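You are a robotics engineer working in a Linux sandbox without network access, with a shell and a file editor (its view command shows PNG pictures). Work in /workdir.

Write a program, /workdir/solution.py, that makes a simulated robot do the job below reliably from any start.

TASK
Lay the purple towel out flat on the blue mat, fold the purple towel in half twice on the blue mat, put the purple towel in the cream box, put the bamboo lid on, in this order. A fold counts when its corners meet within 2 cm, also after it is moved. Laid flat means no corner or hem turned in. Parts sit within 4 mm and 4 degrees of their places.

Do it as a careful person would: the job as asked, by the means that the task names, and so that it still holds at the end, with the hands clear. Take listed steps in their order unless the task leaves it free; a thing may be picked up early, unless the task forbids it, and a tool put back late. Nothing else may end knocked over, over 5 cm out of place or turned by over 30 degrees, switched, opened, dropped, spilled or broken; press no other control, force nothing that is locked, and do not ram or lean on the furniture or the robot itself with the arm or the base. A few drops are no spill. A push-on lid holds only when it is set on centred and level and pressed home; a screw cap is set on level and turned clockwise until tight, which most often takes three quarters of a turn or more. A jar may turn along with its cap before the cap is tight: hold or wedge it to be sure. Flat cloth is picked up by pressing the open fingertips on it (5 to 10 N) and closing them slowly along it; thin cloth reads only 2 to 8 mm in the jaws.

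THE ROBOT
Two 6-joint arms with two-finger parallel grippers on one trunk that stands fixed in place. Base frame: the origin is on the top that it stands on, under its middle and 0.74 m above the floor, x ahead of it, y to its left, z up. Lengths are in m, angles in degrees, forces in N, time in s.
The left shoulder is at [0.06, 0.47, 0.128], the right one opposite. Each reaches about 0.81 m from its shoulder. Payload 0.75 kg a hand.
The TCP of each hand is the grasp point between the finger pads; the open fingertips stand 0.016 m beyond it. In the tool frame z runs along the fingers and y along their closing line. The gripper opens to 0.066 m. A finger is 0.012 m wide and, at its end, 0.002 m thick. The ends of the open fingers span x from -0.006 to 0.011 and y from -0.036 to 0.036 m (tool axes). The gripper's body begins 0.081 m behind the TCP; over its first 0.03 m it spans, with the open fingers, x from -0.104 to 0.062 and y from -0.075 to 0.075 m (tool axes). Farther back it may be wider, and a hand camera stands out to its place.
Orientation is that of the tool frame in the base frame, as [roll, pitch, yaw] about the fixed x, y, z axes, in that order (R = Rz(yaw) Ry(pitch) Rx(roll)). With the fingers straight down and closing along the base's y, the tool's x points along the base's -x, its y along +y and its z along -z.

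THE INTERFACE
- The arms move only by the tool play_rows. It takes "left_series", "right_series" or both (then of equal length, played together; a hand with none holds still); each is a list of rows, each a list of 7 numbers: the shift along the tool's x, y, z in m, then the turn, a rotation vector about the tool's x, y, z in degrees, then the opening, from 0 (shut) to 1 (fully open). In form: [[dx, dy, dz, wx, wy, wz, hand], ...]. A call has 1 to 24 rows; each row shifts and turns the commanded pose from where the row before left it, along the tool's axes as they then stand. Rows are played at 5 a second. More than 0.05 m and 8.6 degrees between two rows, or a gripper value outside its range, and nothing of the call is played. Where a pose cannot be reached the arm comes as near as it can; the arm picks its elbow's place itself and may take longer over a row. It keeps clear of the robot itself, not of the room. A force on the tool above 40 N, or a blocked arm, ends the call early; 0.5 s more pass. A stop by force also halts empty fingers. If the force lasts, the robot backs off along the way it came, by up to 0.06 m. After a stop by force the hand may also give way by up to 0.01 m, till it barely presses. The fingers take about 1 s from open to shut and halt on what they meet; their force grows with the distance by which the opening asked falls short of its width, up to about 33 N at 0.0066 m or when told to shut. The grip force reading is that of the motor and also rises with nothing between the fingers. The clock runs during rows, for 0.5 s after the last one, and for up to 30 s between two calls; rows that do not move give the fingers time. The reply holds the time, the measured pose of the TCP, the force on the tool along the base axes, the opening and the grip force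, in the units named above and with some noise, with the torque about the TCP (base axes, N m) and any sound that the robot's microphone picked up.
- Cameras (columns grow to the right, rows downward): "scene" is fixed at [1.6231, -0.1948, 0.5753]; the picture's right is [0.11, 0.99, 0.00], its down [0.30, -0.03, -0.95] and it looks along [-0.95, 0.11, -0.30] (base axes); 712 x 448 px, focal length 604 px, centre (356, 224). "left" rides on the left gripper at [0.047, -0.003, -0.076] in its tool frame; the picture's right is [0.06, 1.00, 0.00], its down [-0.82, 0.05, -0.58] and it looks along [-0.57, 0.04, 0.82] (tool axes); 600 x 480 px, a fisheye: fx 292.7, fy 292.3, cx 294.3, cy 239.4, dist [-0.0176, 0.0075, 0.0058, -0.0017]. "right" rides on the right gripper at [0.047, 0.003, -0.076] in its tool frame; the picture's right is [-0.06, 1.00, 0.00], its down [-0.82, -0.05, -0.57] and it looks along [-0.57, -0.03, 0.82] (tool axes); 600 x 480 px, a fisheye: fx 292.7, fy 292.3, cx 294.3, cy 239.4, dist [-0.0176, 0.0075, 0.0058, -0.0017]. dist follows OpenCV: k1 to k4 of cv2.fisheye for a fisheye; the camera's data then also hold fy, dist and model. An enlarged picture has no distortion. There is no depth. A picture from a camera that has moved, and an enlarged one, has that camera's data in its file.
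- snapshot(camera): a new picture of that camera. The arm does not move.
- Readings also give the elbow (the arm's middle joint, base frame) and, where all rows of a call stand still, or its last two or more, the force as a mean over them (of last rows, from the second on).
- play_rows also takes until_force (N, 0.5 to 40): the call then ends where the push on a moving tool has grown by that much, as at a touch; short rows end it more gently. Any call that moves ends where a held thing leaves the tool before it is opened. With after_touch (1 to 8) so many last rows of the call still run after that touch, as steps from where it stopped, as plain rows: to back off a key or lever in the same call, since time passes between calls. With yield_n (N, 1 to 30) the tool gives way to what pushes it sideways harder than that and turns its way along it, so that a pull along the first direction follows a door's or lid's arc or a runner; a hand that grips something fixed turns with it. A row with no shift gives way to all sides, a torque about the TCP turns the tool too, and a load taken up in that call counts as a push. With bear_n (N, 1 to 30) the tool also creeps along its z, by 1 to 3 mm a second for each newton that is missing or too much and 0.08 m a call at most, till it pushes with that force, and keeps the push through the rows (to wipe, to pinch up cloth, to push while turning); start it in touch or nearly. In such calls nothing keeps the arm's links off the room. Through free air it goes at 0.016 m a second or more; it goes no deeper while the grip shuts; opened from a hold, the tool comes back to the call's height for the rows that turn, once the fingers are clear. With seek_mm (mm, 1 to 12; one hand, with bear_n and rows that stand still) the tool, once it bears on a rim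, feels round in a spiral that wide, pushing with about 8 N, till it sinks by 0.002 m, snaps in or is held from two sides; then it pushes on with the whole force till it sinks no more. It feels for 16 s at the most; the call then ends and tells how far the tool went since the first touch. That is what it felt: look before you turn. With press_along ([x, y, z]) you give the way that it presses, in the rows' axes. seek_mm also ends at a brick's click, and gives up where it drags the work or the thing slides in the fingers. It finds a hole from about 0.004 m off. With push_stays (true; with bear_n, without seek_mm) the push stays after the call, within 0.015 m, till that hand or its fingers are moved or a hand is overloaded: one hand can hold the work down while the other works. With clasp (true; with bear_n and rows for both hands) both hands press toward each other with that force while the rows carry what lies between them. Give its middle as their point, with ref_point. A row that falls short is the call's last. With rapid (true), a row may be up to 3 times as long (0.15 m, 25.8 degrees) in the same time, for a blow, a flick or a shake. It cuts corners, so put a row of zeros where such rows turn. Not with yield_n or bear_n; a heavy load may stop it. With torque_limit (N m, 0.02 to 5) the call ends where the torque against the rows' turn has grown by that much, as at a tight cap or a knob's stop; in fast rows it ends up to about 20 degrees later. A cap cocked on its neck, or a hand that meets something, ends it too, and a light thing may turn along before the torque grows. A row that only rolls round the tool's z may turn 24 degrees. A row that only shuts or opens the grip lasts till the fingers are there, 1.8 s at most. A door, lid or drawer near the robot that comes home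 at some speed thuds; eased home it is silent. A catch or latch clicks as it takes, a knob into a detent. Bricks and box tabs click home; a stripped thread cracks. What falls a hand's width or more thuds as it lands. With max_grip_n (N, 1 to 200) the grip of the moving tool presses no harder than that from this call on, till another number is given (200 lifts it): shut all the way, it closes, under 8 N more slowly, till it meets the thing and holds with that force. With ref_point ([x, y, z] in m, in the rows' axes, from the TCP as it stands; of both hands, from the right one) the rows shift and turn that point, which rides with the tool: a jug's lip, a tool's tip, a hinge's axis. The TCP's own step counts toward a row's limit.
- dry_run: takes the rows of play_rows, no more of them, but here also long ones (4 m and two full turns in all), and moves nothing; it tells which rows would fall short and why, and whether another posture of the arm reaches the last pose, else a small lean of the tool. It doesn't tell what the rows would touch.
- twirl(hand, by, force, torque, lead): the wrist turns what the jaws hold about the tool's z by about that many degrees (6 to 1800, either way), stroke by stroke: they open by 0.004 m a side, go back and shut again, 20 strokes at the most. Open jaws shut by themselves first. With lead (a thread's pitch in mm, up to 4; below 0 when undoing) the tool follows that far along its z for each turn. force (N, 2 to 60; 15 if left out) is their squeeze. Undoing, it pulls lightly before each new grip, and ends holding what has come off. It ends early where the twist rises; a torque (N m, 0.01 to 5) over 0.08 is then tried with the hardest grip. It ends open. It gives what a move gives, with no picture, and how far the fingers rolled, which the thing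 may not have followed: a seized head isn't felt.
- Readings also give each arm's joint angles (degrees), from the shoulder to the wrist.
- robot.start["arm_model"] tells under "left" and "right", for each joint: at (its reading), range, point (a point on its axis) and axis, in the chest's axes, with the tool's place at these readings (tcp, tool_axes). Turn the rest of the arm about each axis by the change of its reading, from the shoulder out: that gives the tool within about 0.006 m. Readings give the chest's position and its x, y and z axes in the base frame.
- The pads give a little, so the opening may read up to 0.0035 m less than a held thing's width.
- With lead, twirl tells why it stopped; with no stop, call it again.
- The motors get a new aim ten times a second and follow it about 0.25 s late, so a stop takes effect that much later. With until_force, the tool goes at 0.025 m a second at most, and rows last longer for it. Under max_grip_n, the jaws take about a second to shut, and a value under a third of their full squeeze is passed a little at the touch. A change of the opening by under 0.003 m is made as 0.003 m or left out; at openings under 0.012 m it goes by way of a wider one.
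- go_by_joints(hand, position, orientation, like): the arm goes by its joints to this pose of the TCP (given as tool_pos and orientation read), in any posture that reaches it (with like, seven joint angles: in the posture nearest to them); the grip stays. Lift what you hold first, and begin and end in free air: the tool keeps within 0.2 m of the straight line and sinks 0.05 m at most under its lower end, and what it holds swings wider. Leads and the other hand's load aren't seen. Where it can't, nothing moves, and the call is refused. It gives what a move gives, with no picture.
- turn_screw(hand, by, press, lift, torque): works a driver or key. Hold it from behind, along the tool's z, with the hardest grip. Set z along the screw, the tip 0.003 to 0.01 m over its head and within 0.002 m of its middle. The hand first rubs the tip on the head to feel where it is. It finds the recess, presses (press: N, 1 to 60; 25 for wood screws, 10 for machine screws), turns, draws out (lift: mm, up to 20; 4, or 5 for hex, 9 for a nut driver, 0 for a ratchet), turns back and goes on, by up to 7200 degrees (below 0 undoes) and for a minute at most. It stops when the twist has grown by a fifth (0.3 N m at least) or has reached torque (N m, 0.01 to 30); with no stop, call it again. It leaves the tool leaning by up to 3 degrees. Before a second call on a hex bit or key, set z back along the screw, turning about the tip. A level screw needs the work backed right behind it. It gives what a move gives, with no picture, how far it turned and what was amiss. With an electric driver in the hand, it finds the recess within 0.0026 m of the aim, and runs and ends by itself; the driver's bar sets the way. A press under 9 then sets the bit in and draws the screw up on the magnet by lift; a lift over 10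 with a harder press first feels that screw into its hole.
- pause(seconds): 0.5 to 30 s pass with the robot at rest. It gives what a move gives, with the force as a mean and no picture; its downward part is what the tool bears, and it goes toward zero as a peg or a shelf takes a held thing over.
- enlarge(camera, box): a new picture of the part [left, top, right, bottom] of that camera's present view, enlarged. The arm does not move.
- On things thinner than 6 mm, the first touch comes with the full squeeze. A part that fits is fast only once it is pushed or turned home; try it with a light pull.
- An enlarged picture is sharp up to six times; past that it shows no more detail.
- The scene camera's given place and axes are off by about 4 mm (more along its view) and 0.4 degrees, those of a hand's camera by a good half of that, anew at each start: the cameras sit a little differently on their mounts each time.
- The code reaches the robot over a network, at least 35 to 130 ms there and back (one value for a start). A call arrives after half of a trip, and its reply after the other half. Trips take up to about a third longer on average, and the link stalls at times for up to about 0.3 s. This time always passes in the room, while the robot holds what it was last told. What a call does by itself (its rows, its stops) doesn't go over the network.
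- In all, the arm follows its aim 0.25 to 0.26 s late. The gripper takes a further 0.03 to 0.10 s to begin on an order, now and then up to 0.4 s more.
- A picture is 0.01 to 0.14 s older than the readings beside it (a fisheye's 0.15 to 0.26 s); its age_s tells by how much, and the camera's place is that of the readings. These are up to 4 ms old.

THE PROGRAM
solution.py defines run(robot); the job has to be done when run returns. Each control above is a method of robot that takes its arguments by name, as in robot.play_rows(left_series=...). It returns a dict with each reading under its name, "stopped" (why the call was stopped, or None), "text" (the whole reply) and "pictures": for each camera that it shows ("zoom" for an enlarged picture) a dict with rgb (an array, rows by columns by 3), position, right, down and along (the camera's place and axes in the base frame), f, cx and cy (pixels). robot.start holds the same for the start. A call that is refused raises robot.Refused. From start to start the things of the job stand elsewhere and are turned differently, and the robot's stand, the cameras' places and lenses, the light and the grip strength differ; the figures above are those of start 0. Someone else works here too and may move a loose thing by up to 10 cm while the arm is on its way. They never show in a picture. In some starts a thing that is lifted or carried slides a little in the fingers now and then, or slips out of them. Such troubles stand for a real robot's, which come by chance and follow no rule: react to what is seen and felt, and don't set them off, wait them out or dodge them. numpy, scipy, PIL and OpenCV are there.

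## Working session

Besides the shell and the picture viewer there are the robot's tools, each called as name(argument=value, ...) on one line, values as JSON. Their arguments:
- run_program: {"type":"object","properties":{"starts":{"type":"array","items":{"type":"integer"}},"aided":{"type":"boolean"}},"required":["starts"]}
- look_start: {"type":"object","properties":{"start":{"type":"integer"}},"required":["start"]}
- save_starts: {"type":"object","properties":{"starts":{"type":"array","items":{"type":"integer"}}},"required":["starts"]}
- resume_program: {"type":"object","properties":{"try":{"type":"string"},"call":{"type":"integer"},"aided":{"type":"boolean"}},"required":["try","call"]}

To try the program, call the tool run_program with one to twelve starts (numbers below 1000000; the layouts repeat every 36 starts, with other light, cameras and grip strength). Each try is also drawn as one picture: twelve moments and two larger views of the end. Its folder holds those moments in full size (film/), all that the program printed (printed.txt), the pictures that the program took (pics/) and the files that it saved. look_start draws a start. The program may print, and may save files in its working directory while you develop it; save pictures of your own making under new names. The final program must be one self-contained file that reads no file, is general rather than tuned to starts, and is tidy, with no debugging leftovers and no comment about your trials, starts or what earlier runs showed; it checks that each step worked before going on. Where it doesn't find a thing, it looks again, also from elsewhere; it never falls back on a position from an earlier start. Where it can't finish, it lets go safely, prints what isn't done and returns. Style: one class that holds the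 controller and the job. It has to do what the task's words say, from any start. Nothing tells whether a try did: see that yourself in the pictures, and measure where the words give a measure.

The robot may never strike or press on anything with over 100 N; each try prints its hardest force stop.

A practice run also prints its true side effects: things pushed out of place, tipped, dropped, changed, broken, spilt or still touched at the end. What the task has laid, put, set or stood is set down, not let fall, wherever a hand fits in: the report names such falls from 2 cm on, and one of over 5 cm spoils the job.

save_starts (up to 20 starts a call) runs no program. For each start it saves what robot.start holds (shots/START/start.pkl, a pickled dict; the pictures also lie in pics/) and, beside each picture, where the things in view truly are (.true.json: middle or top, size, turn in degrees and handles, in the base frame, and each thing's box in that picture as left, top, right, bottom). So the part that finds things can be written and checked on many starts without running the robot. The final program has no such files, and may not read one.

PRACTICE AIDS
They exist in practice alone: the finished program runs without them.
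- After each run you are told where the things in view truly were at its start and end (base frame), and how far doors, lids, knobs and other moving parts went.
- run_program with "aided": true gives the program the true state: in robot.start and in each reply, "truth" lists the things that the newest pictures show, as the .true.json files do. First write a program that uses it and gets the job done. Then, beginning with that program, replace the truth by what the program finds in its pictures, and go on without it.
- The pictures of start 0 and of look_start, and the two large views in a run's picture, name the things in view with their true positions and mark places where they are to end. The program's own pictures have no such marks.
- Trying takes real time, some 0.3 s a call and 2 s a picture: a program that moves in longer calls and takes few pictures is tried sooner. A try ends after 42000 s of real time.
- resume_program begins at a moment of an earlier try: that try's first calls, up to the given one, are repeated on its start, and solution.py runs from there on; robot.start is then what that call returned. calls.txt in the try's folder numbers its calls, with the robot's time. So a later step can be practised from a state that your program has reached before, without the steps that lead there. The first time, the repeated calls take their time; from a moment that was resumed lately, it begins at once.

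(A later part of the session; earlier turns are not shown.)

View /workdir/view/a.png

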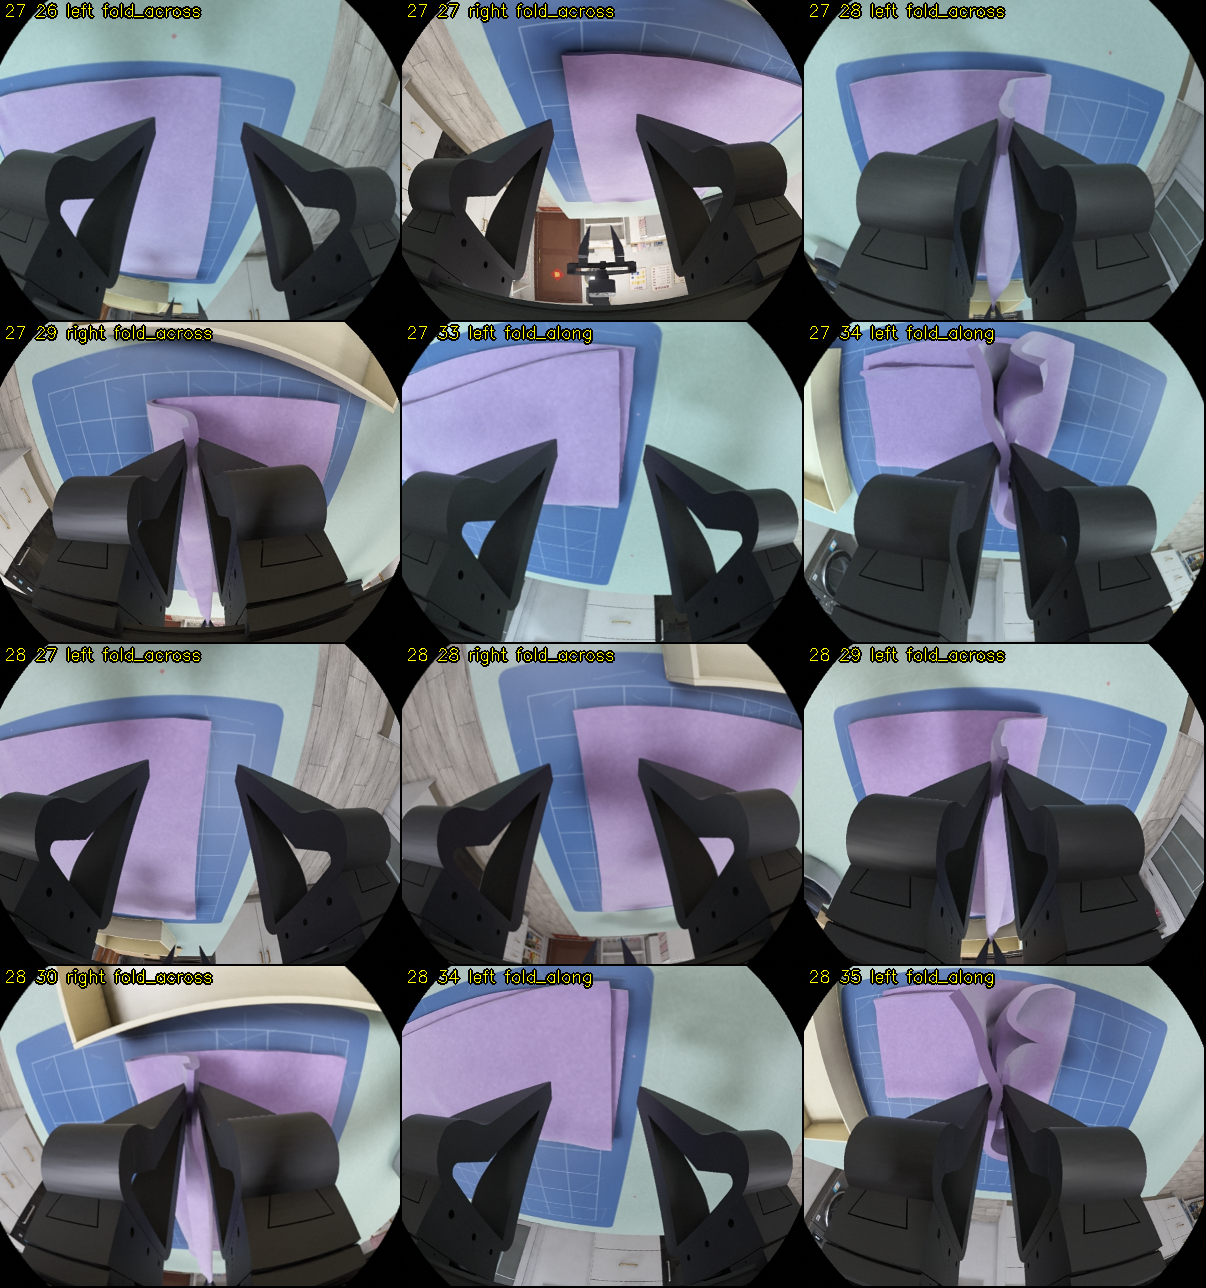

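```bash
cd /workdir; ls; ls dev; wc -l dev/core.py dev/sight.py dev/job.py dev/devjob.py; cat dev/mk.sh
```

```text
__pycache__
dev
pics
runs
shots
solution.py
start0
view
awb.py
base.py
cam.py
colstat.py
core.py
core_v2.py
devjob.py
e1.py
e2.py
e3.py
e4.py
e5.py
e6.py
e_cal.py
ecommon.py
fit0.py
job.py
job0.py
job_v1.py
job_v2.py
mk.sh
sight.py
sight_v2.py
t_a.py
t_box.py
t_box2.py
t_cast.py
t_chk.py
t_ekf.py
t_ekf2.py
t_fit.py
t_fold.py
t_hang.py
t_list.py
t_mat.py
t_out.py
t_out2.py
t_tips.py
tools.py
x_lid.py
  361 dev/core.py
  209 dev/sight.py
  620 dev/job.py
   94 dev/devjob.py
 1284 total
#!/bin/bash
# mk.sh clean | dev [extra]
cd /workdir
if [ "$1" = clean ]; then cat dev/core.py dev/sight.py dev/job.py > solution.py; else cat dev/core.py dev/sight.py dev/job.py dev/devjob.py $2 > solution.py; fi
python -m py_compile solution.py && python -m pyflakes solution.py 2>/dev/null | head
```

```bash
cd /workdir; cat dev/core.py
```

```text
from types import SimpleNamespace

import cv2
import numpy as np
from scipy.ndimage import gaussian_filter, gaussian_filter1d, maximum_filter1d
from scipy.optimize import least_squares
from scipy.spatial import cKDTree
from scipy.spatial.transform import Rotation

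HANDS = ("left", "right")
SHOULDER = {"left": np.array([0.06, 0.47, 0.128]), "right": np.array([0.06, -0.47, 0.128])}
UPPER_ARM, FOREARM, WRIST_TO_TCP, TCP_TO_TIP = 0.3059, 0.3, 0.2, 0.016
FULL_OPENING = 0.066
FINGER_CORNER = (0.0075, 0.034)
FINGERS_DOWN = np.diag([-1.0, 1.0, -1.0])
OFFSET_SPREAD = np.array([0.015, 0.012, 0.012, 0.05, 0.03, 0.05, 0.01, 0.01, 0.003])
PLAY_SPREAD = np.repeat([0.0012, 0.004], 3)
MARKS = 100

MAT_HALF = np.array([0.185, 0.23])
GRID_HALF, GRID_STEP = np.array([0.16, 0.2]), 0.04
TABLE_TINT = np.array([-0.075, -0.035])

TOWEL_WIDTH, TOWEL_LENGTH, LAYER = 0.297, 0.396, 0.0055
FOLDED = {1: (0.393, 0.143), 2: (0.189, 0.142)}
EDGE_INSET, EDGE_BITE, EDGE_GRIP, HELD_HEM = 0.018, 0.012, 0.7, 0.031
STACK_INSET, STACK_BITE, STACK_GRIP = 0.06, 0.02, 1.0

CASE_HALF, OPENING_HALF = np.array([0.124, 0.099]), np.array([0.12, 0.095])
RIM_HEIGHT, PLATE, PLUG, KNOB_GRIP = 0.055, 0.005, 0.007, 0.008

PARKING = {"left": ((0.3, 0.42), 0.25, 0), "right": ((0.28, -0.36), 0.24, 20)}
CLEAR_HEIGHT, LID_CARRY = 0.11, 0.105

CELL = 0.002
PLAN = np.stack(np.meshgrid(np.arange(0.0, 0.66, CELL), np.arange(-0.8, 0.8, CELL), indexing="ij"), -1)
WORKTOP = (np.abs(PLAN - [0.34, 0]) < [0.26, 0.64]).all(-1)


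class Setback(Exception):
    """A step did not work out."""


# ---------------------------------------------------------------- geometry
# A hand's pose is [x, y, z, yaw, lean_x, lean_y]: the point between its fingertips, the heading
# of its camera (the jaws close across it), and how far the fingers are swung toward +x and +y.

def rotation(vector):
    return Rotation.from_rotvec(np.asarray(vector, float)).as_matrix()


def turn(degrees):
    return rotation([0, 0, np.radians(degrees)])


def heading(degrees):
    return np.array([np.cos(np.radians(degrees)), np.sin(np.radians(degrees))])


def bearing(vector):
    return float(np.degrees(np.arctan2(vector[1], vector[0])))


def wrap(degrees, period=360.0):
    return (degrees + period / 2) % period - period / 2


def unit(vector):
    return vector / (np.linalg.norm(vector, axis=-1, keepdims=True) + 1e-12)


def across(vector):
    return np.array([-vector[1], vector[0]])


def axes_of(pose):
    return rotation(np.radians([pose[5], -pose[4], 0])) @ turn(pose[3]) @ FINGERS_DOWN


def pose_of(hand, tip, axes):
    lean = unit(axes[:2, 2]) * np.degrees(np.arccos(np.clip(-axes[2, 2], -1, 1)))
    upright = rotation(np.radians([lean[1], -lean[0], 0])).T @ axes
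    arm = bearing(tip - SHOULDER[hand])
    return np.array([*tip, arm + wrap(bearing(-upright[:, 0]) - arm), *lean])


def skeleton(hand, tcp, axes):
    """The arm's six joints with its tool at this pose: a point of each one's axis, and the axes."""
    shoulder, wrist = SHOULDER[hand], tcp - WRIST_TO_TCP * axes[:, 2]
    span = np.clip(np.linalg.norm(wrist - shoulder), 0.05, UPPER_ARM + FOREARM - 1e-4)
    hinge = unit(np.cross([0, 0, 1], wrist - shoulder))
    lift = np.arccos((UPPER_ARM**2 + span**2 - FOREARM**2) / (2 * UPPER_ARM * span))
    elbow = shoulder + UPPER_ARM * rotation(-lift * hinge) @ unit(wrist - shoulder)
    forearm = unit(wrist - elbow)
    return (np.array([shoulder, shoulder, elbow, wrist, wrist, wrist]),
            np.array([[0, 0, 1], hinge, hinge, forearm, unit(np.cross(forearm, axes[:, 2])), axes[:, 2]]))


def error_model(hand, tcp, axes):
    """The tool's shift and turn per unit of offset in each joint and of shift in the arm's foot."""
    points, spins = skeleton(hand, tcp, axes)
    return np.hstack([np.hstack([np.cross(spins, tcp - points), spins]).T, np.eye(6, 3)])


def within_reach(hand, pose):
    """Whether the arm gets to the pose with some room to spare in every joint."""
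    axes = axes_of(pose)
    points, spins = skeleton(hand, pose[:3] - TCP_TO_TIP * axes[:, 2], axes)
    forearm = spins[3] @ axes
    span, rise = np.linalg.norm(points[3] - points[0]), (points[2, 2] - points[0, 2]) / UPPER_ARM
    bend, roll = np.degrees(np.arccos(np.clip(forearm[2], -1, 1))), bearing(forearm[:2] * [-1, 1])
    return bool(0.17 < span < 0.588 and rise > 0.225 and 12 < bend < 119 and abs(roll) < 166)


def posture(hand, spot, height, yaw, level=False, standoff=0.0):
    """The most upright pose that reaches the point, or points at it from a standoff.

    Level: with both fingertips equally high, if it can."""
    out = unit(np.asarray(spot) - SHOULDER[hand][:2])
    yaw = bearing(out) + wrap(yaw - bearing(out))
    along = heading(yaw) * np.sign(heading(yaw) @ out + 1e-9)
    for way, most in [(along, 35)] * level + [(out, 95)]:
        for lean in np.arange(0, most, 2.0):
            pose = np.array([*spot, height, yaw, *(way * lean)])
            pose[:3] -= standoff * axes_of(pose)[:, 2]
            if within_reach(hand, pose):
                return pose
    raise Setback(f"a place is out of the {hand} hand's reach")


def swung(hand, pose, lean):
    """The pose with as much of this further lean as the arm allows."""
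    poses = [pose + [0, 0, 0, 0, *(share * np.asarray(lean))] for share in np.linspace(1, 0, 11)]
    return next((pose for pose in poses if within_reach(hand, pose)), pose)


def read_pose(reading, hand):
    axes = Rotation.from_euler("xyz", reading[hand + "_orientation"], degrees=True).as_matrix()
    return np.array(reading[hand + "_tool_pos"], float), axes


def with_sag(hand, tcp, axes):
    """The aim that lets the soft arm come to rest at this pose."""
    out = tcp[:2] - SHOULDER[hand][:2]
    return tcp + [0, 0, 0.055 * out @ out], rotation([*across(out) * -0.058, 0]) @ axes


# ---------------------------------------------------------------- pictures

def make_view(picture, cast=(0.0, 0.0)):
    """A picture with its camera, its log brightness and its red and blue tints against green."""
    u, _, vt = np.linalg.svd(np.array([picture["right"], picture["down"], picture["along"]]).T)
    logs = np.log(cv2.GaussianBlur(picture["rgb"].astype(np.float32), (0, 0), 1.0) + 4)
    return SimpleNamespace(
        rgb=picture["rgb"], at=np.array(picture["position"], float), axes=u @ vt,
        focal=np.array([picture["f"], picture.get("fy", picture["f"])]),
        centre=np.array([picture["cx"], picture["cy"]]),
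        fisheye=np.array(picture["dist"]) if picture.get("model") == "fisheye" else None,
        light=logs[..., 1], red=logs[..., 0] - logs[..., 1] - np.float32(cast[0]),
        blue=logs[..., 2] - logs[..., 1] - np.float32(cast[1]))


def lens_gain(view, angle):
    return np.polyval([*view.fisheye[::-1], 1.0], np.minimum(angle**2, 2.5))


def project(view, points):
    local = (np.asarray(points, float) - view.at) @ view.axes
    if view.fisheye is None:
        return local[..., :2] / np.maximum(local[..., 2:], 1e-6) * view.focal + view.centre
    angle = np.arctan2(np.linalg.norm(local[..., :2], axis=-1, keepdims=True), local[..., 2:])
    return unit(local[..., :2]) * angle * lens_gain(view, angle) * view.focal + view.centre


def rays(view, pixels):
    flat = (np.asarray(pixels, float) - view.centre) / view.focal
    if view.fisheye is None:
        return unit(np.concatenate([flat, np.ones_like(flat[..., :1])], -1)) @ view.axes.T
    angle = radius = np.linalg.norm(flat, axis=-1, keepdims=True)
    for _ in range(4):
        angle = radius / lens_gain(view, angle)
    return np.concatenate([unit(flat) * np.sin(angle), np.cos(angle)], -1) @ view.axes.T


def on_level(view, pixels, height=0.0):
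    """Where the pixels' rays meet a level plane (x, y)."""
    ray = rays(view, pixels)
    return view.at[:2] + ray[..., :2] * (height - view.at[2]) / np.minimum(ray[..., 2:], -1e-3)


def sample(image, pixels):
    """The image's values at an array of pixels; 0 outside it."""
    pixels = np.asarray(pixels, np.float32)
    flat = pixels.reshape(-1, 2)
    rows = np.zeros((len(flat) // 1024 + 1, 1024, 2), np.float32)
    rows.reshape(-1, 2)[:len(flat)] = flat
    values = cv2.remap(image.astype(np.float32), rows, None, cv2.INTER_LINEAR)
    return values.reshape(-1, *image.shape[2:])[:len(flat)].reshape(*pixels.shape[:-1], *image.shape[2:])


def morph(mask, operation, size):
    disc = cv2.getStructuringElement(cv2.MORPH_ELLIPSE, (size, size))
    return cv2.morphologyEx(mask.astype(np.uint8), operation, disc) > 0


def lit(view, share):
    return view.light > np.percentile(view.light[::4, ::4], 95) + np.log(share)


def mat_mask(view):
    mask = (view.blue - view.red > 0.15) & (view.red < 0.1 * view.blue) & (view.blue > 0.06) & lit(view, 0.3)
    return morph(morph(mask, cv2.MORPH_CLOSE, 3), cv2.MORPH_OPEN, 5)


def table_mask(view):
    mask = np.hypot(view.red - TABLE_TINT[0], view.blue - TABLE_TINT[1]) < 0.05
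    mask |= view.rgb.min(-1) > 230
    return morph(mask & lit(view, 0.45), cv2.MORPH_OPEN, 3)


def towel_mask(view, dimmest=0.42):
    mask = (view.red > 0.03) & (view.red > 0.17 * view.blue) & (view.blue > 0.07) & (view.red + view.blue > 0.15)
    bright = view.light + view.blue > np.percentile(view.light[::4, ::4], 95) + np.log(dimmest)
    return morph(mask & bright, cv2.MORPH_OPEN, 3)


def colour_cast(view):
    """How far this camera's rendering of the table top lies from the table's own tint."""
    x, y = np.meshgrid(np.arange(0.08, 0.52, 0.005), np.arange(-0.58, 0.58, 0.005))
    pixels = project(view, np.stack([x, y, 0 * x], -1))
    pixels = pixels[sample(lit(view, 0.55), pixels) > 0.99]
    clipped = sample(view.rgb.max(-1), pixels) > 250
    casts = (sample(np.dstack([view.red, view.blue]), pixels) - TABLE_TINT) * ~clipped[:, None]
    bins = np.arange(-0.2, 0.201, 0.005)
    counts = gaussian_filter(np.histogram2d(*casts.T, bins=(bins, bins), weights=1 - 0.9 * clipped)[0], 3)
    choices = np.stack(np.meshgrid(bins[:-1], bins[:-1], indexing="ij"), -1) + 0.0025
    counts = (counts + 1e-6) * np.exp(-(choices**2).sum(-1) / 0.02)
    return choices[np.unravel_index(counts.argmax(), counts.shape)]


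def crests(response, normal, where):
    """Sub-pixel maxima of a response along its normals: rows of x, y, normal x, normal y."""
    y, x = np.nonzero(where)
    at, normal = np.stack([x, y], -1), normal[y, x]
    before, here, after = sample(response, at - normal), response[y, x], sample(response, at + normal)
    shift = 0.5 * (before - after) / np.minimum(before - 2 * here + after, -1e-9)
    return np.hstack([at + normal * shift[:, None], normal])[(here >= before) & (here > after)]


def edges(image, where, least):
    slope = np.dstack([cv2.Sobel(image, -1, 1, 0), cv2.Sobel(image, -1, 0, 1)]) / 8
    size = np.linalg.norm(slope, axis=-1)
    return crests(size, unit(slope), where & (size > least))


def mat_marks(view):
    """Points on the mat's outline and on its printed lines."""
    mat = mat_mask(view)
    grey = view.rgb[..., 0].astype(np.float32) + view.rgb[..., 1]
    border = morph(mat, cv2.MORPH_DILATE, 9) & morph(table_mask(view), cv2.MORPH_DILATE, 9)
    outline = edges(cv2.GaussianBlur(grey, (0, 0), 1.2), border, 8)
    smooth = cv2.GaussianBlur(np.log(grey + 8), (0, 0), 1.5)
    xx, xy, yy = (cv2.Sobel(smooth, -1, *order) / 4 for order in ((2, 0), (1, 1), (0, 2)))
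    ridge, angle = np.hypot((xx - yy) / 2, xy) - (xx + yy) / 2, 0.5 * np.arctan2(-2 * xy, yy - xx)
    inside = morph(mat, cv2.MORPH_ERODE, 9) & (ridge > 0.006)
    return outline, crests(ridge, np.dstack([np.cos(angle), np.sin(angle)]), inside)


def thin(rows, most):
    return rows[::len(rows) // most + 1]


def move_view(view, pivot, error):
    """The view with its camera shifted by error[:3] and turned about the pivot by error[3:]."""
    spin = rotation(error[3:6])
    return SimpleNamespace(**{**vars(view), "at": pivot + error[:3] + spin @ (view.at - pivot), "axes": spin @ view.axes})


def fit_to_mat(view, pivot, guess, variance, mat):
    """The camera's error (shift, turn about the pivot) that puts the mat's lines in their places.

    Gives it with its covariance, or None. The guess and its covariance weigh in."""
    outline, lines = mat_marks(view)
    marks = np.vstack([thin(outline, 400), thin(lines, 1200)])
    printed = np.arange(len(marks)) >= len(thin(outline, 400))
    to_mat = turn(mat[2]).T
    seen = move_view(view, pivot, guess)
    spot = (on_level(seen, marks[:, :2]) - mat[:2]) @ to_mat[:2, :2].T
    along = marks[:, :2] + marks[:, [3, 2]] * [-1, 1]
    run = unit((on_level(seen, along) - mat[:2]) @ to_mat[:2, :2].T - spot)
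    keep = (np.abs(spot) < MAT_HALF + 0.09).all(1) & (np.abs(run).max(1) > 0.95) & (rays(seen, marks[:, :2])[:, 2] < -0.3)
    if keep.sum() < 120:
        return None
    ray, printed = rays(view, marks[keep, :2]), printed[keep]
    sheet = unit(np.cross(ray, rays(view, along[keep])))
    fixed = np.abs(run[keep]).argmin(1)
    index = np.arange(len(ray))
    scale, whiten = np.sqrt(np.diag(variance)), np.linalg.inv(np.linalg.cholesky(variance))

    def slant(spin):
        misses = (sheet @ (to_mat @ rotation(spin)).T)[index, 1 - fixed]
        return np.concatenate([misses / 0.05, (spin - guess[3:]) / scale[3:]])

    def misses(error):
        """How far each mark lies from its nearest line, in metres and in pixels."""
        spin = rotation(error[3:])
        eye = to_mat @ (pivot + error[:3] + spin @ (view.at - pivot) - [*mat[:2], 0])
        way = ray @ (to_mat @ spin).T
        down = np.minimum(way[:, 2], -1e-3)
        place = eye[fixed] - way[index, fixed] * eye[2] / down
        line = np.clip(np.round(place / GRID_STEP) * GRID_STEP, -GRID_HALF[fixed], GRID_HALF[fixed])
        line = np.where(printed, line, np.sign(place) * MAT_HALF[fixed])
        return line - place, (line - place) * down / np.hypot(line - eye[fixed], eye[2]) * view.focal[0]

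    def cost(error, width):
        miss = misses(error)[1] / width
        return np.concatenate([np.sign(miss) * np.sqrt(np.log1p(miss**2) * min(MARKS / len(miss), 0.25)), whiten @ (error - guess)])

    def on_outline(error):
        gaps = [misses(error)[0][~printed & (fixed == axis)] for axis in (0, 1)]
        return error + [*to_mat[:2, :2].T @ [np.median(gap) if len(gap) > 10 else 0 for gap in gaps], 0, 0, 0, 0]

    results = []
    upright = np.concatenate([guess[:3], least_squares(slant, guess[3:], loss="soft_l1", x_scale=0.01).x])
    for error in (guess, on_outline(upright), upright, on_outline(guess)):
        for width in (6.0, 2.0, 0.8):
            fit = least_squares(cost, error, args=(width,), x_scale=scale, max_nfev=12, ftol=1e-3)
            error = fit.x
        good = np.abs(misses(error)[1]) < 1.2
        sides = [good[~printed & (fixed == axis)] for axis in (0, 1)]
        edge_share = min(side.mean() if len(side) > 20 else 1 for side in sides)
        plausible = np.linalg.norm(whiten @ (error - guess)) < 7
        if plausible and edge_share > 0.3 and min((good & (fixed == axis)).sum() for axis in (0, 1)) > 30:
            results.append((good.mean(), (error, np.linalg.inv(fit.jac.T @ fit.jac))))
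            if good.mean() > 0.7 and edge_share > 0.6:
                break
    share, best = max(results, key=lambda result: result[0], default=(0, None))
    return best if share > 0.5 else None


def mount_shift(view, tcp, axes):
    """The camera's true place against its given one (tool axes), from the open fingers' outer corners."""
    corners = np.array([[FINGER_CORNER[0], side * FINGER_CORNER[1], TCP_TO_TIP] for side in (-1, 1)])
    expected = project(view, tcp + corners @ axes.T)
    dark = ~lit(view, 0.48) & (np.hypot(view.red, view.blue) < 0.16)
    count, labels = cv2.connectedComponents(morph(dark, cv2.MORPH_OPEN, 3).astype(np.uint8))
    found = []
    for side, pixel in zip((-1, 1), expected):
        x, y = (pixel + [side * 55, 55]).astype(int)
        rows, columns = np.nonzero(labels == max(np.bincount(labels[y - 15:y + 15, x - 15:x + 15].ravel(), minlength=2)[1:].argmax() + 1, 1))
        points = np.stack([columns, rows], -1)
        points = points[np.linalg.norm(points - pixel, axis=1) < 50]
        if len(points) < 200:
            return None
        found.append(points[np.argsort(points @ [side * 0.6, 0.8])[:4]].mean(0))
    sight = rays(view, np.array(found)) @ axes
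    eye = (view.at - tcp) @ axes
    normal = np.eye(3) - sight[:, :, None] * sight[:, None, :]
    shift = np.linalg.solve(normal.sum(0), np.einsum("nij,nj->i", normal, corners - eye))
    miss = np.abs(np.einsum("nij,nj->ni", normal, corners - eye - shift)).max()
    return shift if miss < 0.0012 and np.linalg.norm(shift) < 0.012 else None
```

```bash
cd /workdir; cat dev/sight.py
```

```text
# ---------------------------------------------------------------- the table from above

def from_above(view, image, height=0.0, stride=1):
    """The image laid on a level plane, in the cells of PLAN."""
    cells = PLAN[::stride, ::stride]
    return sample(image, project(view, np.dstack([cells, np.full(cells.shape[:2], height)])))


def in_sight(view):
    """The pixels that show neither the robot nor the lens's dark rim."""
    dark = ~lit(view, 0.48) & (np.hypot(view.red, view.blue) < 0.16) | ~lit(view, 0.2)
    return ~morph(morph(dark, cv2.MORPH_OPEN, 7), cv2.MORPH_DILATE, 9)


def warmth(view):
    return np.clip(view.red - view.blue, -0.04, 0.4)


def match_rectangle(plan, half, weights, where, near):
    """The best place of a rectangle in a coarse plan, as (x, y, yaw) and a score; the yaw lies near the given one.

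    The weights count the plan's mean in the rectangle's middle, just inside it and just outside it."""
    span = np.arange(-np.hypot(*half) - 0.02, np.hypot(*half) + 0.02, 2 * CELL)
    span = np.concatenate([-span[span > CELL][::-1], [0], span[span > CELL]])
    offsets = np.stack(np.meshgrid(span, span, indexing="ij"), -1)
    best = (-np.inf, None)
    for yaw in near + np.arange(-48, 49, 3.0):
        depth = (half - np.abs(offsets @ turn(yaw)[:2, :2])).min(-1)
        zones = depth > 0.04, (depth > 0) & (depth < 0.014), (depth < 0) & (depth > -0.014)
        kernel = sum(weight * zone / zone.sum() for weight, zone in zip(weights, zones))
        score = np.where(where[::2, ::2], cv2.filter2D(plan, -1, kernel, borderType=cv2.BORDER_CONSTANT), -np.inf)
        cell = np.unravel_index(score.argmax(), score.shape)
        if score[cell] > best[0]:
            best = (score[cell], np.array([*PLAN[::2, ::2][cell], yaw]))
    return best[1], best[0]


def fit_rectangle(view, image, half, pose, spread, searches, least):
    """Fit a rectangle's pose to where the image falls off outward; also gives each side's share of hits."""
    along = np.linspace(-0.88, 0.88, 32)
    ones = np.ones_like(along)
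    points = np.concatenate([np.stack(pair, -1) for pair in ((ones, along), (-ones, along), (along, ones), (along, -ones))]) * half
    normals = np.repeat([[1, 0], [-1, 0], [0, 1], [0, -1]], len(along), axis=0)
    visible, guess = in_sight(view), np.array(pose, float)
    for search in searches:
        offsets = np.linspace(-search, search, 41)
        axes = axes_of(pose)
        pixels = project(view, pose[:3] + (points[:, None] + normals[:, None] * offsets[:, None]) @ axes[:, :2].T)
        way = unit(pixels[:, -1:] - pixels[:, :1])
        fall = (sample(image, pixels - way) - sample(image, pixels + way)) * (sample(visible, pixels) > 0.99)
        peak = fall.argmax(1)[:, None]
        near = np.linalg.norm(pixels - np.take_along_axis(pixels, peak[..., None], 1), axis=-1) < 3
        weight = np.maximum(fall - 0.6 * fall.max(1, keepdims=True), 0) * near
        found = (fall.max(1) > least) & (peak[:, 0] % 40 > 0)
        if found.sum() < 15:
            return pose, np.zeros(4)
        ray = rays(view, (pixels * weight[..., None]).sum(1)[found] / weight.sum(1)[found, None])

        def misses(trial):
            axes = axes_of(trial)
            sheet = unit(np.cross(trial[:3] + points[found] @ axes[:, :2].T - view.at, normals[found, ::-1] @ axes[:, :2].T))
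            return (sheet * ray).sum(1) * view.focal[0]

        def cost(trial, width):
            miss = misses(trial) / width
            return np.concatenate([np.sign(miss) * np.sqrt(np.log1p(miss**2)), (trial - guess) / spread])

        for width in (4.0, 1.0):
            pose = least_squares(cost, pose, args=(width,), x_scale=spread, max_nfev=20, ftol=1e-4).x
    found[found] = np.abs(misses(pose)) < 1.5
    return pose, found.reshape(4, -1).mean(1)


def outline_of(views, height):
    """The towel's outline as evenly spaced points, with a flag on those that border on unseen ground."""
    towel, clear = np.zeros((2, *PLAN.shape[:2]), bool)
    for view in views:
        steep = np.linalg.norm(PLAN - view.at[:2], axis=-1) < 1.5 * (view.at[2] - height)
        mask = towel_mask(view)
        towel |= steep & (from_above(view, mask, height) > 0.5)
        clear |= steep & (from_above(view, in_sight(view) & ~mask, height) > 0.5)
    towel = morph(morph(towel & ~clear, cv2.MORPH_CLOSE, 3), cv2.MORPH_OPEN, 2)
    contours = cv2.findContours(towel.astype(np.uint8), cv2.RETR_EXTERNAL, cv2.CHAIN_APPROX_NONE)[0]
    contour = max(contours, key=cv2.contourArea, default=np.zeros((1, 1, 2), int))
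    if cv2.contourArea(contour) * CELL**2 < 0.0008:
        return None
    columns, rows = contour[:, 0].T
    unseen = morph(morph(~towel & ~clear, cv2.MORPH_OPEN, 5), cv2.MORPH_DILATE, 7)[rows, columns]
    points = gaussian_filter1d(PLAN[rows, columns], 1.0, axis=0, mode="wrap")
    way = np.cumsum(np.linalg.norm(points - np.roll(points, 1, axis=0), axis=1))
    even = np.stack([np.interp(np.arange(way[0], way[-1], CELL), way, values) for values in (*points.T, unseen)], -1)
    return SimpleNamespace(points=even[:, :2], unseen=even[:, 2] > 0, area=cv2.contourArea(contour) * CELL**2)


def corners_of(outline):
    """The outline's corners, each with its two sides and a flaw that is under 1 for a flat, square one."""
    points, count = outline.points, len(outline.points)
    back, ahead = unit(np.roll(points, 13, axis=0) - points), unit(np.roll(points, -13, axis=0) - points)
    turning = back[:, 1] * ahead[:, 0] - back[:, 0] * ahead[:, 1]
    sharpness = np.where(turning * turning.sum() > 0, (back * ahead).sum(1), -1)
    corners = []
    for index in np.nonzero((sharpness > -0.65) & (sharpness == maximum_filter1d(sharpness, 21, mode="wrap")))[0]:
        arms = [(index + way * np.arange(4, 26)) % count for way in (-1, 1)]
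        middles = np.array([points[arm].mean(0) for arm in arms])
        sides = np.array([np.linalg.svd(points[arm] - middle)[2][0] for arm, middle in zip(arms, middles)])
        sides *= np.sign(((middles - points[index]) * sides).sum(1))[:, None]
        normals = sides[:, ::-1] * [-1, 1]
        meet = np.linalg.lstsq(normals, (normals * middles).sum(1), rcond=None)[0]
        bend = max(np.abs((points[arm] - middle) @ normal).max() for arm, middle, normal in zip(arms, middles, normals))
        blunt = np.linalg.norm(points - meet, axis=1).min()
        flaw = max(abs(sides[0] @ sides[1]) / 0.3, bend / 0.0035, blunt / 0.007)
        if not outline.unseen[(index + np.arange(-8, 9)) % count].any():
            corners.append(SimpleNamespace(at=meet if flaw < 1.2 else points[index], sides=sides, flaw=flaw,
                                           inward=unit(back[index] + ahead[index]), sharpness=sharpness[index]))
    return corners


def creases_of(view, height):
    """Points (x, y) on the towel where its shading changes sharply, as at an edge that lies on it."""
    light = cv2.GaussianBlur(view.light, (0, 0), 1.0)
    return on_level(view, edges(light, morph(towel_mask(view), cv2.MORPH_ERODE, 9), 0.018)[:, :2], height)


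def quad_of(outline):
    """The outline's extreme points (near right, near left, far left, far right) and the sides between them."""
    angle = wrap(cv2.minAreaRect(outline.points.astype(np.float32))[2], 90)
    quad = np.array([outline.points[(outline.points @ heading(angle + way)).argmax()] for way in (225, 135, 45, -45)])
    return quad, np.linalg.norm(np.roll(quad, -1, axis=0) - quad, axis=1)


def lies_flat(towel):
    quad, sides = quad_of(towel)
    corners = [corner.at for corner in corners_of(towel) if corner.flaw < 1.2]
    return (len(corners) == 4 and cKDTree(corners).query(quad)[0].max() < 0.01 and len(towel.creases) < 60
            and (np.abs(sides - [TOWEL_LENGTH - 0.004, TOWEL_WIDTH - 0.004] * 2) < 0.011).all()
            and towel.area > 0.955 * TOWEL_LENGTH * TOWEL_WIDTH)


def lies_folded(towel, folds):
    """Whether the outline has the folded size, with no edge lying far inside it by the corners."""
    quad, sides = quad_of(towel)
    size = np.array(FOLDED[folds] * 2)
    by_corners = towel.creases[cKDTree(quad[:2 // folds]).query(towel.creases)[0] < 0.05]
    inside = cKDTree(towel.points).query(by_corners)[0] > 0.022
    return (np.abs(sides - size) < 0.008 + 0.004 * folds).all() and towel.area > 0.9 * size[0] * size[1] and inside.sum() < 25


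def shift_between(old, new, spot):
    """How far the outline around a spot lies from where it was seen before; None if it is not the same."""
    seen = new.points[~new.unseen & (np.linalg.norm(new.points - spot, axis=1) < 0.06)]
    if len(seen) < 12:
        return None
    tree, shift = cKDTree(old.points), np.zeros(2)
    for _ in range(30):
        gaps, nearest = tree.query(seen - shift)
        shift += np.average(seen - shift - old.points[nearest], axis=0, weights=1 / (gaps + 0.003))
    return shift if np.linalg.norm(shift) < 0.025 and np.median(gaps) < 0.006 else None


def corner_near(view, expected, height):
    """The towel's corner that the view shows by the expected place; that place if it shows none."""
    outline = outline_of([view], height)
    found = [corner.at for corner in (corners_of(outline) if outline else []) if np.linalg.norm(corner.at - expected) < 0.035]
    return min(found, key=lambda at: np.linalg.norm(at - expected), default=expected)


def open_edges(towel):
    """The long edges that lie open across the table: (flaw, left corner, right corner, 1 if far else -1)."""
    corners = [corner for corner in corners_of(towel) if corner.flaw < 1.5]
    found = []
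    for left in corners:
        for right in corners:
            along = unit(right.at - left.at)
            straight = min((left.sides @ along).max(), (right.sides @ -along).max()) > 0.94
            way = -np.sign(left.inward @ across(along))
            if (along[1] < -0.85 and straight and way == -np.sign(right.inward @ across(along))
                    and abs(np.linalg.norm(right.at - left.at) - TOWEL_LENGTH + 0.008) < 0.025):
                found.append((max(left.flaw, right.flaw) - 0.2 * way, left.at, right.at, way))
    return found


def hanging_length(view, top):
    """How far the towel hangs below a point, as the scene camera sees it."""
    side, z = np.meshgrid(np.arange(-0.2, 0.2, CELL), np.arange(0, top[2], CELL))
    plane = np.dstack([top[:2] + side[..., None] * across(unit(top[:2] - view.at[:2])), z])
    mask = morph(sample(towel_mask(view, 0.28), project(view, plane)) > 0.5, cv2.MORPH_CLOSE, 5)
    count, labels, stats, _ = cv2.connectedComponentsWithStats(mask.astype(np.uint8))
    if count < 2:
        raise Setback("the towel does not hang from the hand")
    return np.clip(top[2] - z[labels == 1 + stats[1:, 4].argmax()].min() + 0.018, 0.24, 0.47)


def depth_in(pose, points):
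    """How far points lie inside the outline of the box or the lid; negative outside it."""
    return (CASE_HALF - np.abs((points - pose[:2]) @ turn(pose[3])[:2, :2])).min(-1)


def fit_box(view, guess, slant=0.5):
    """The rim's pose: first by the walls' colour, then by the bright rim around the opening."""
    spread = np.array([0.01, 0.01, 0.005, 3, slant, slant])
    pose, _ = fit_rectangle(view, warmth(view), CASE_HALF - 0.002, guess, spread, (0.015, 0.006), 0.02)
    return fit_rectangle(view, -view.light, OPENING_HALF, pose, spread / 2, (0.005, 0.003), 0.03)


def fit_lid(view, guess):
    spread = np.array([0.01, 0.01, 0.01, 3, 3, 3])
    return fit_rectangle(view, view.red - view.blue, CASE_HALF, guess, spread, (0.02, 0.008, 0.004), 0.02)
```

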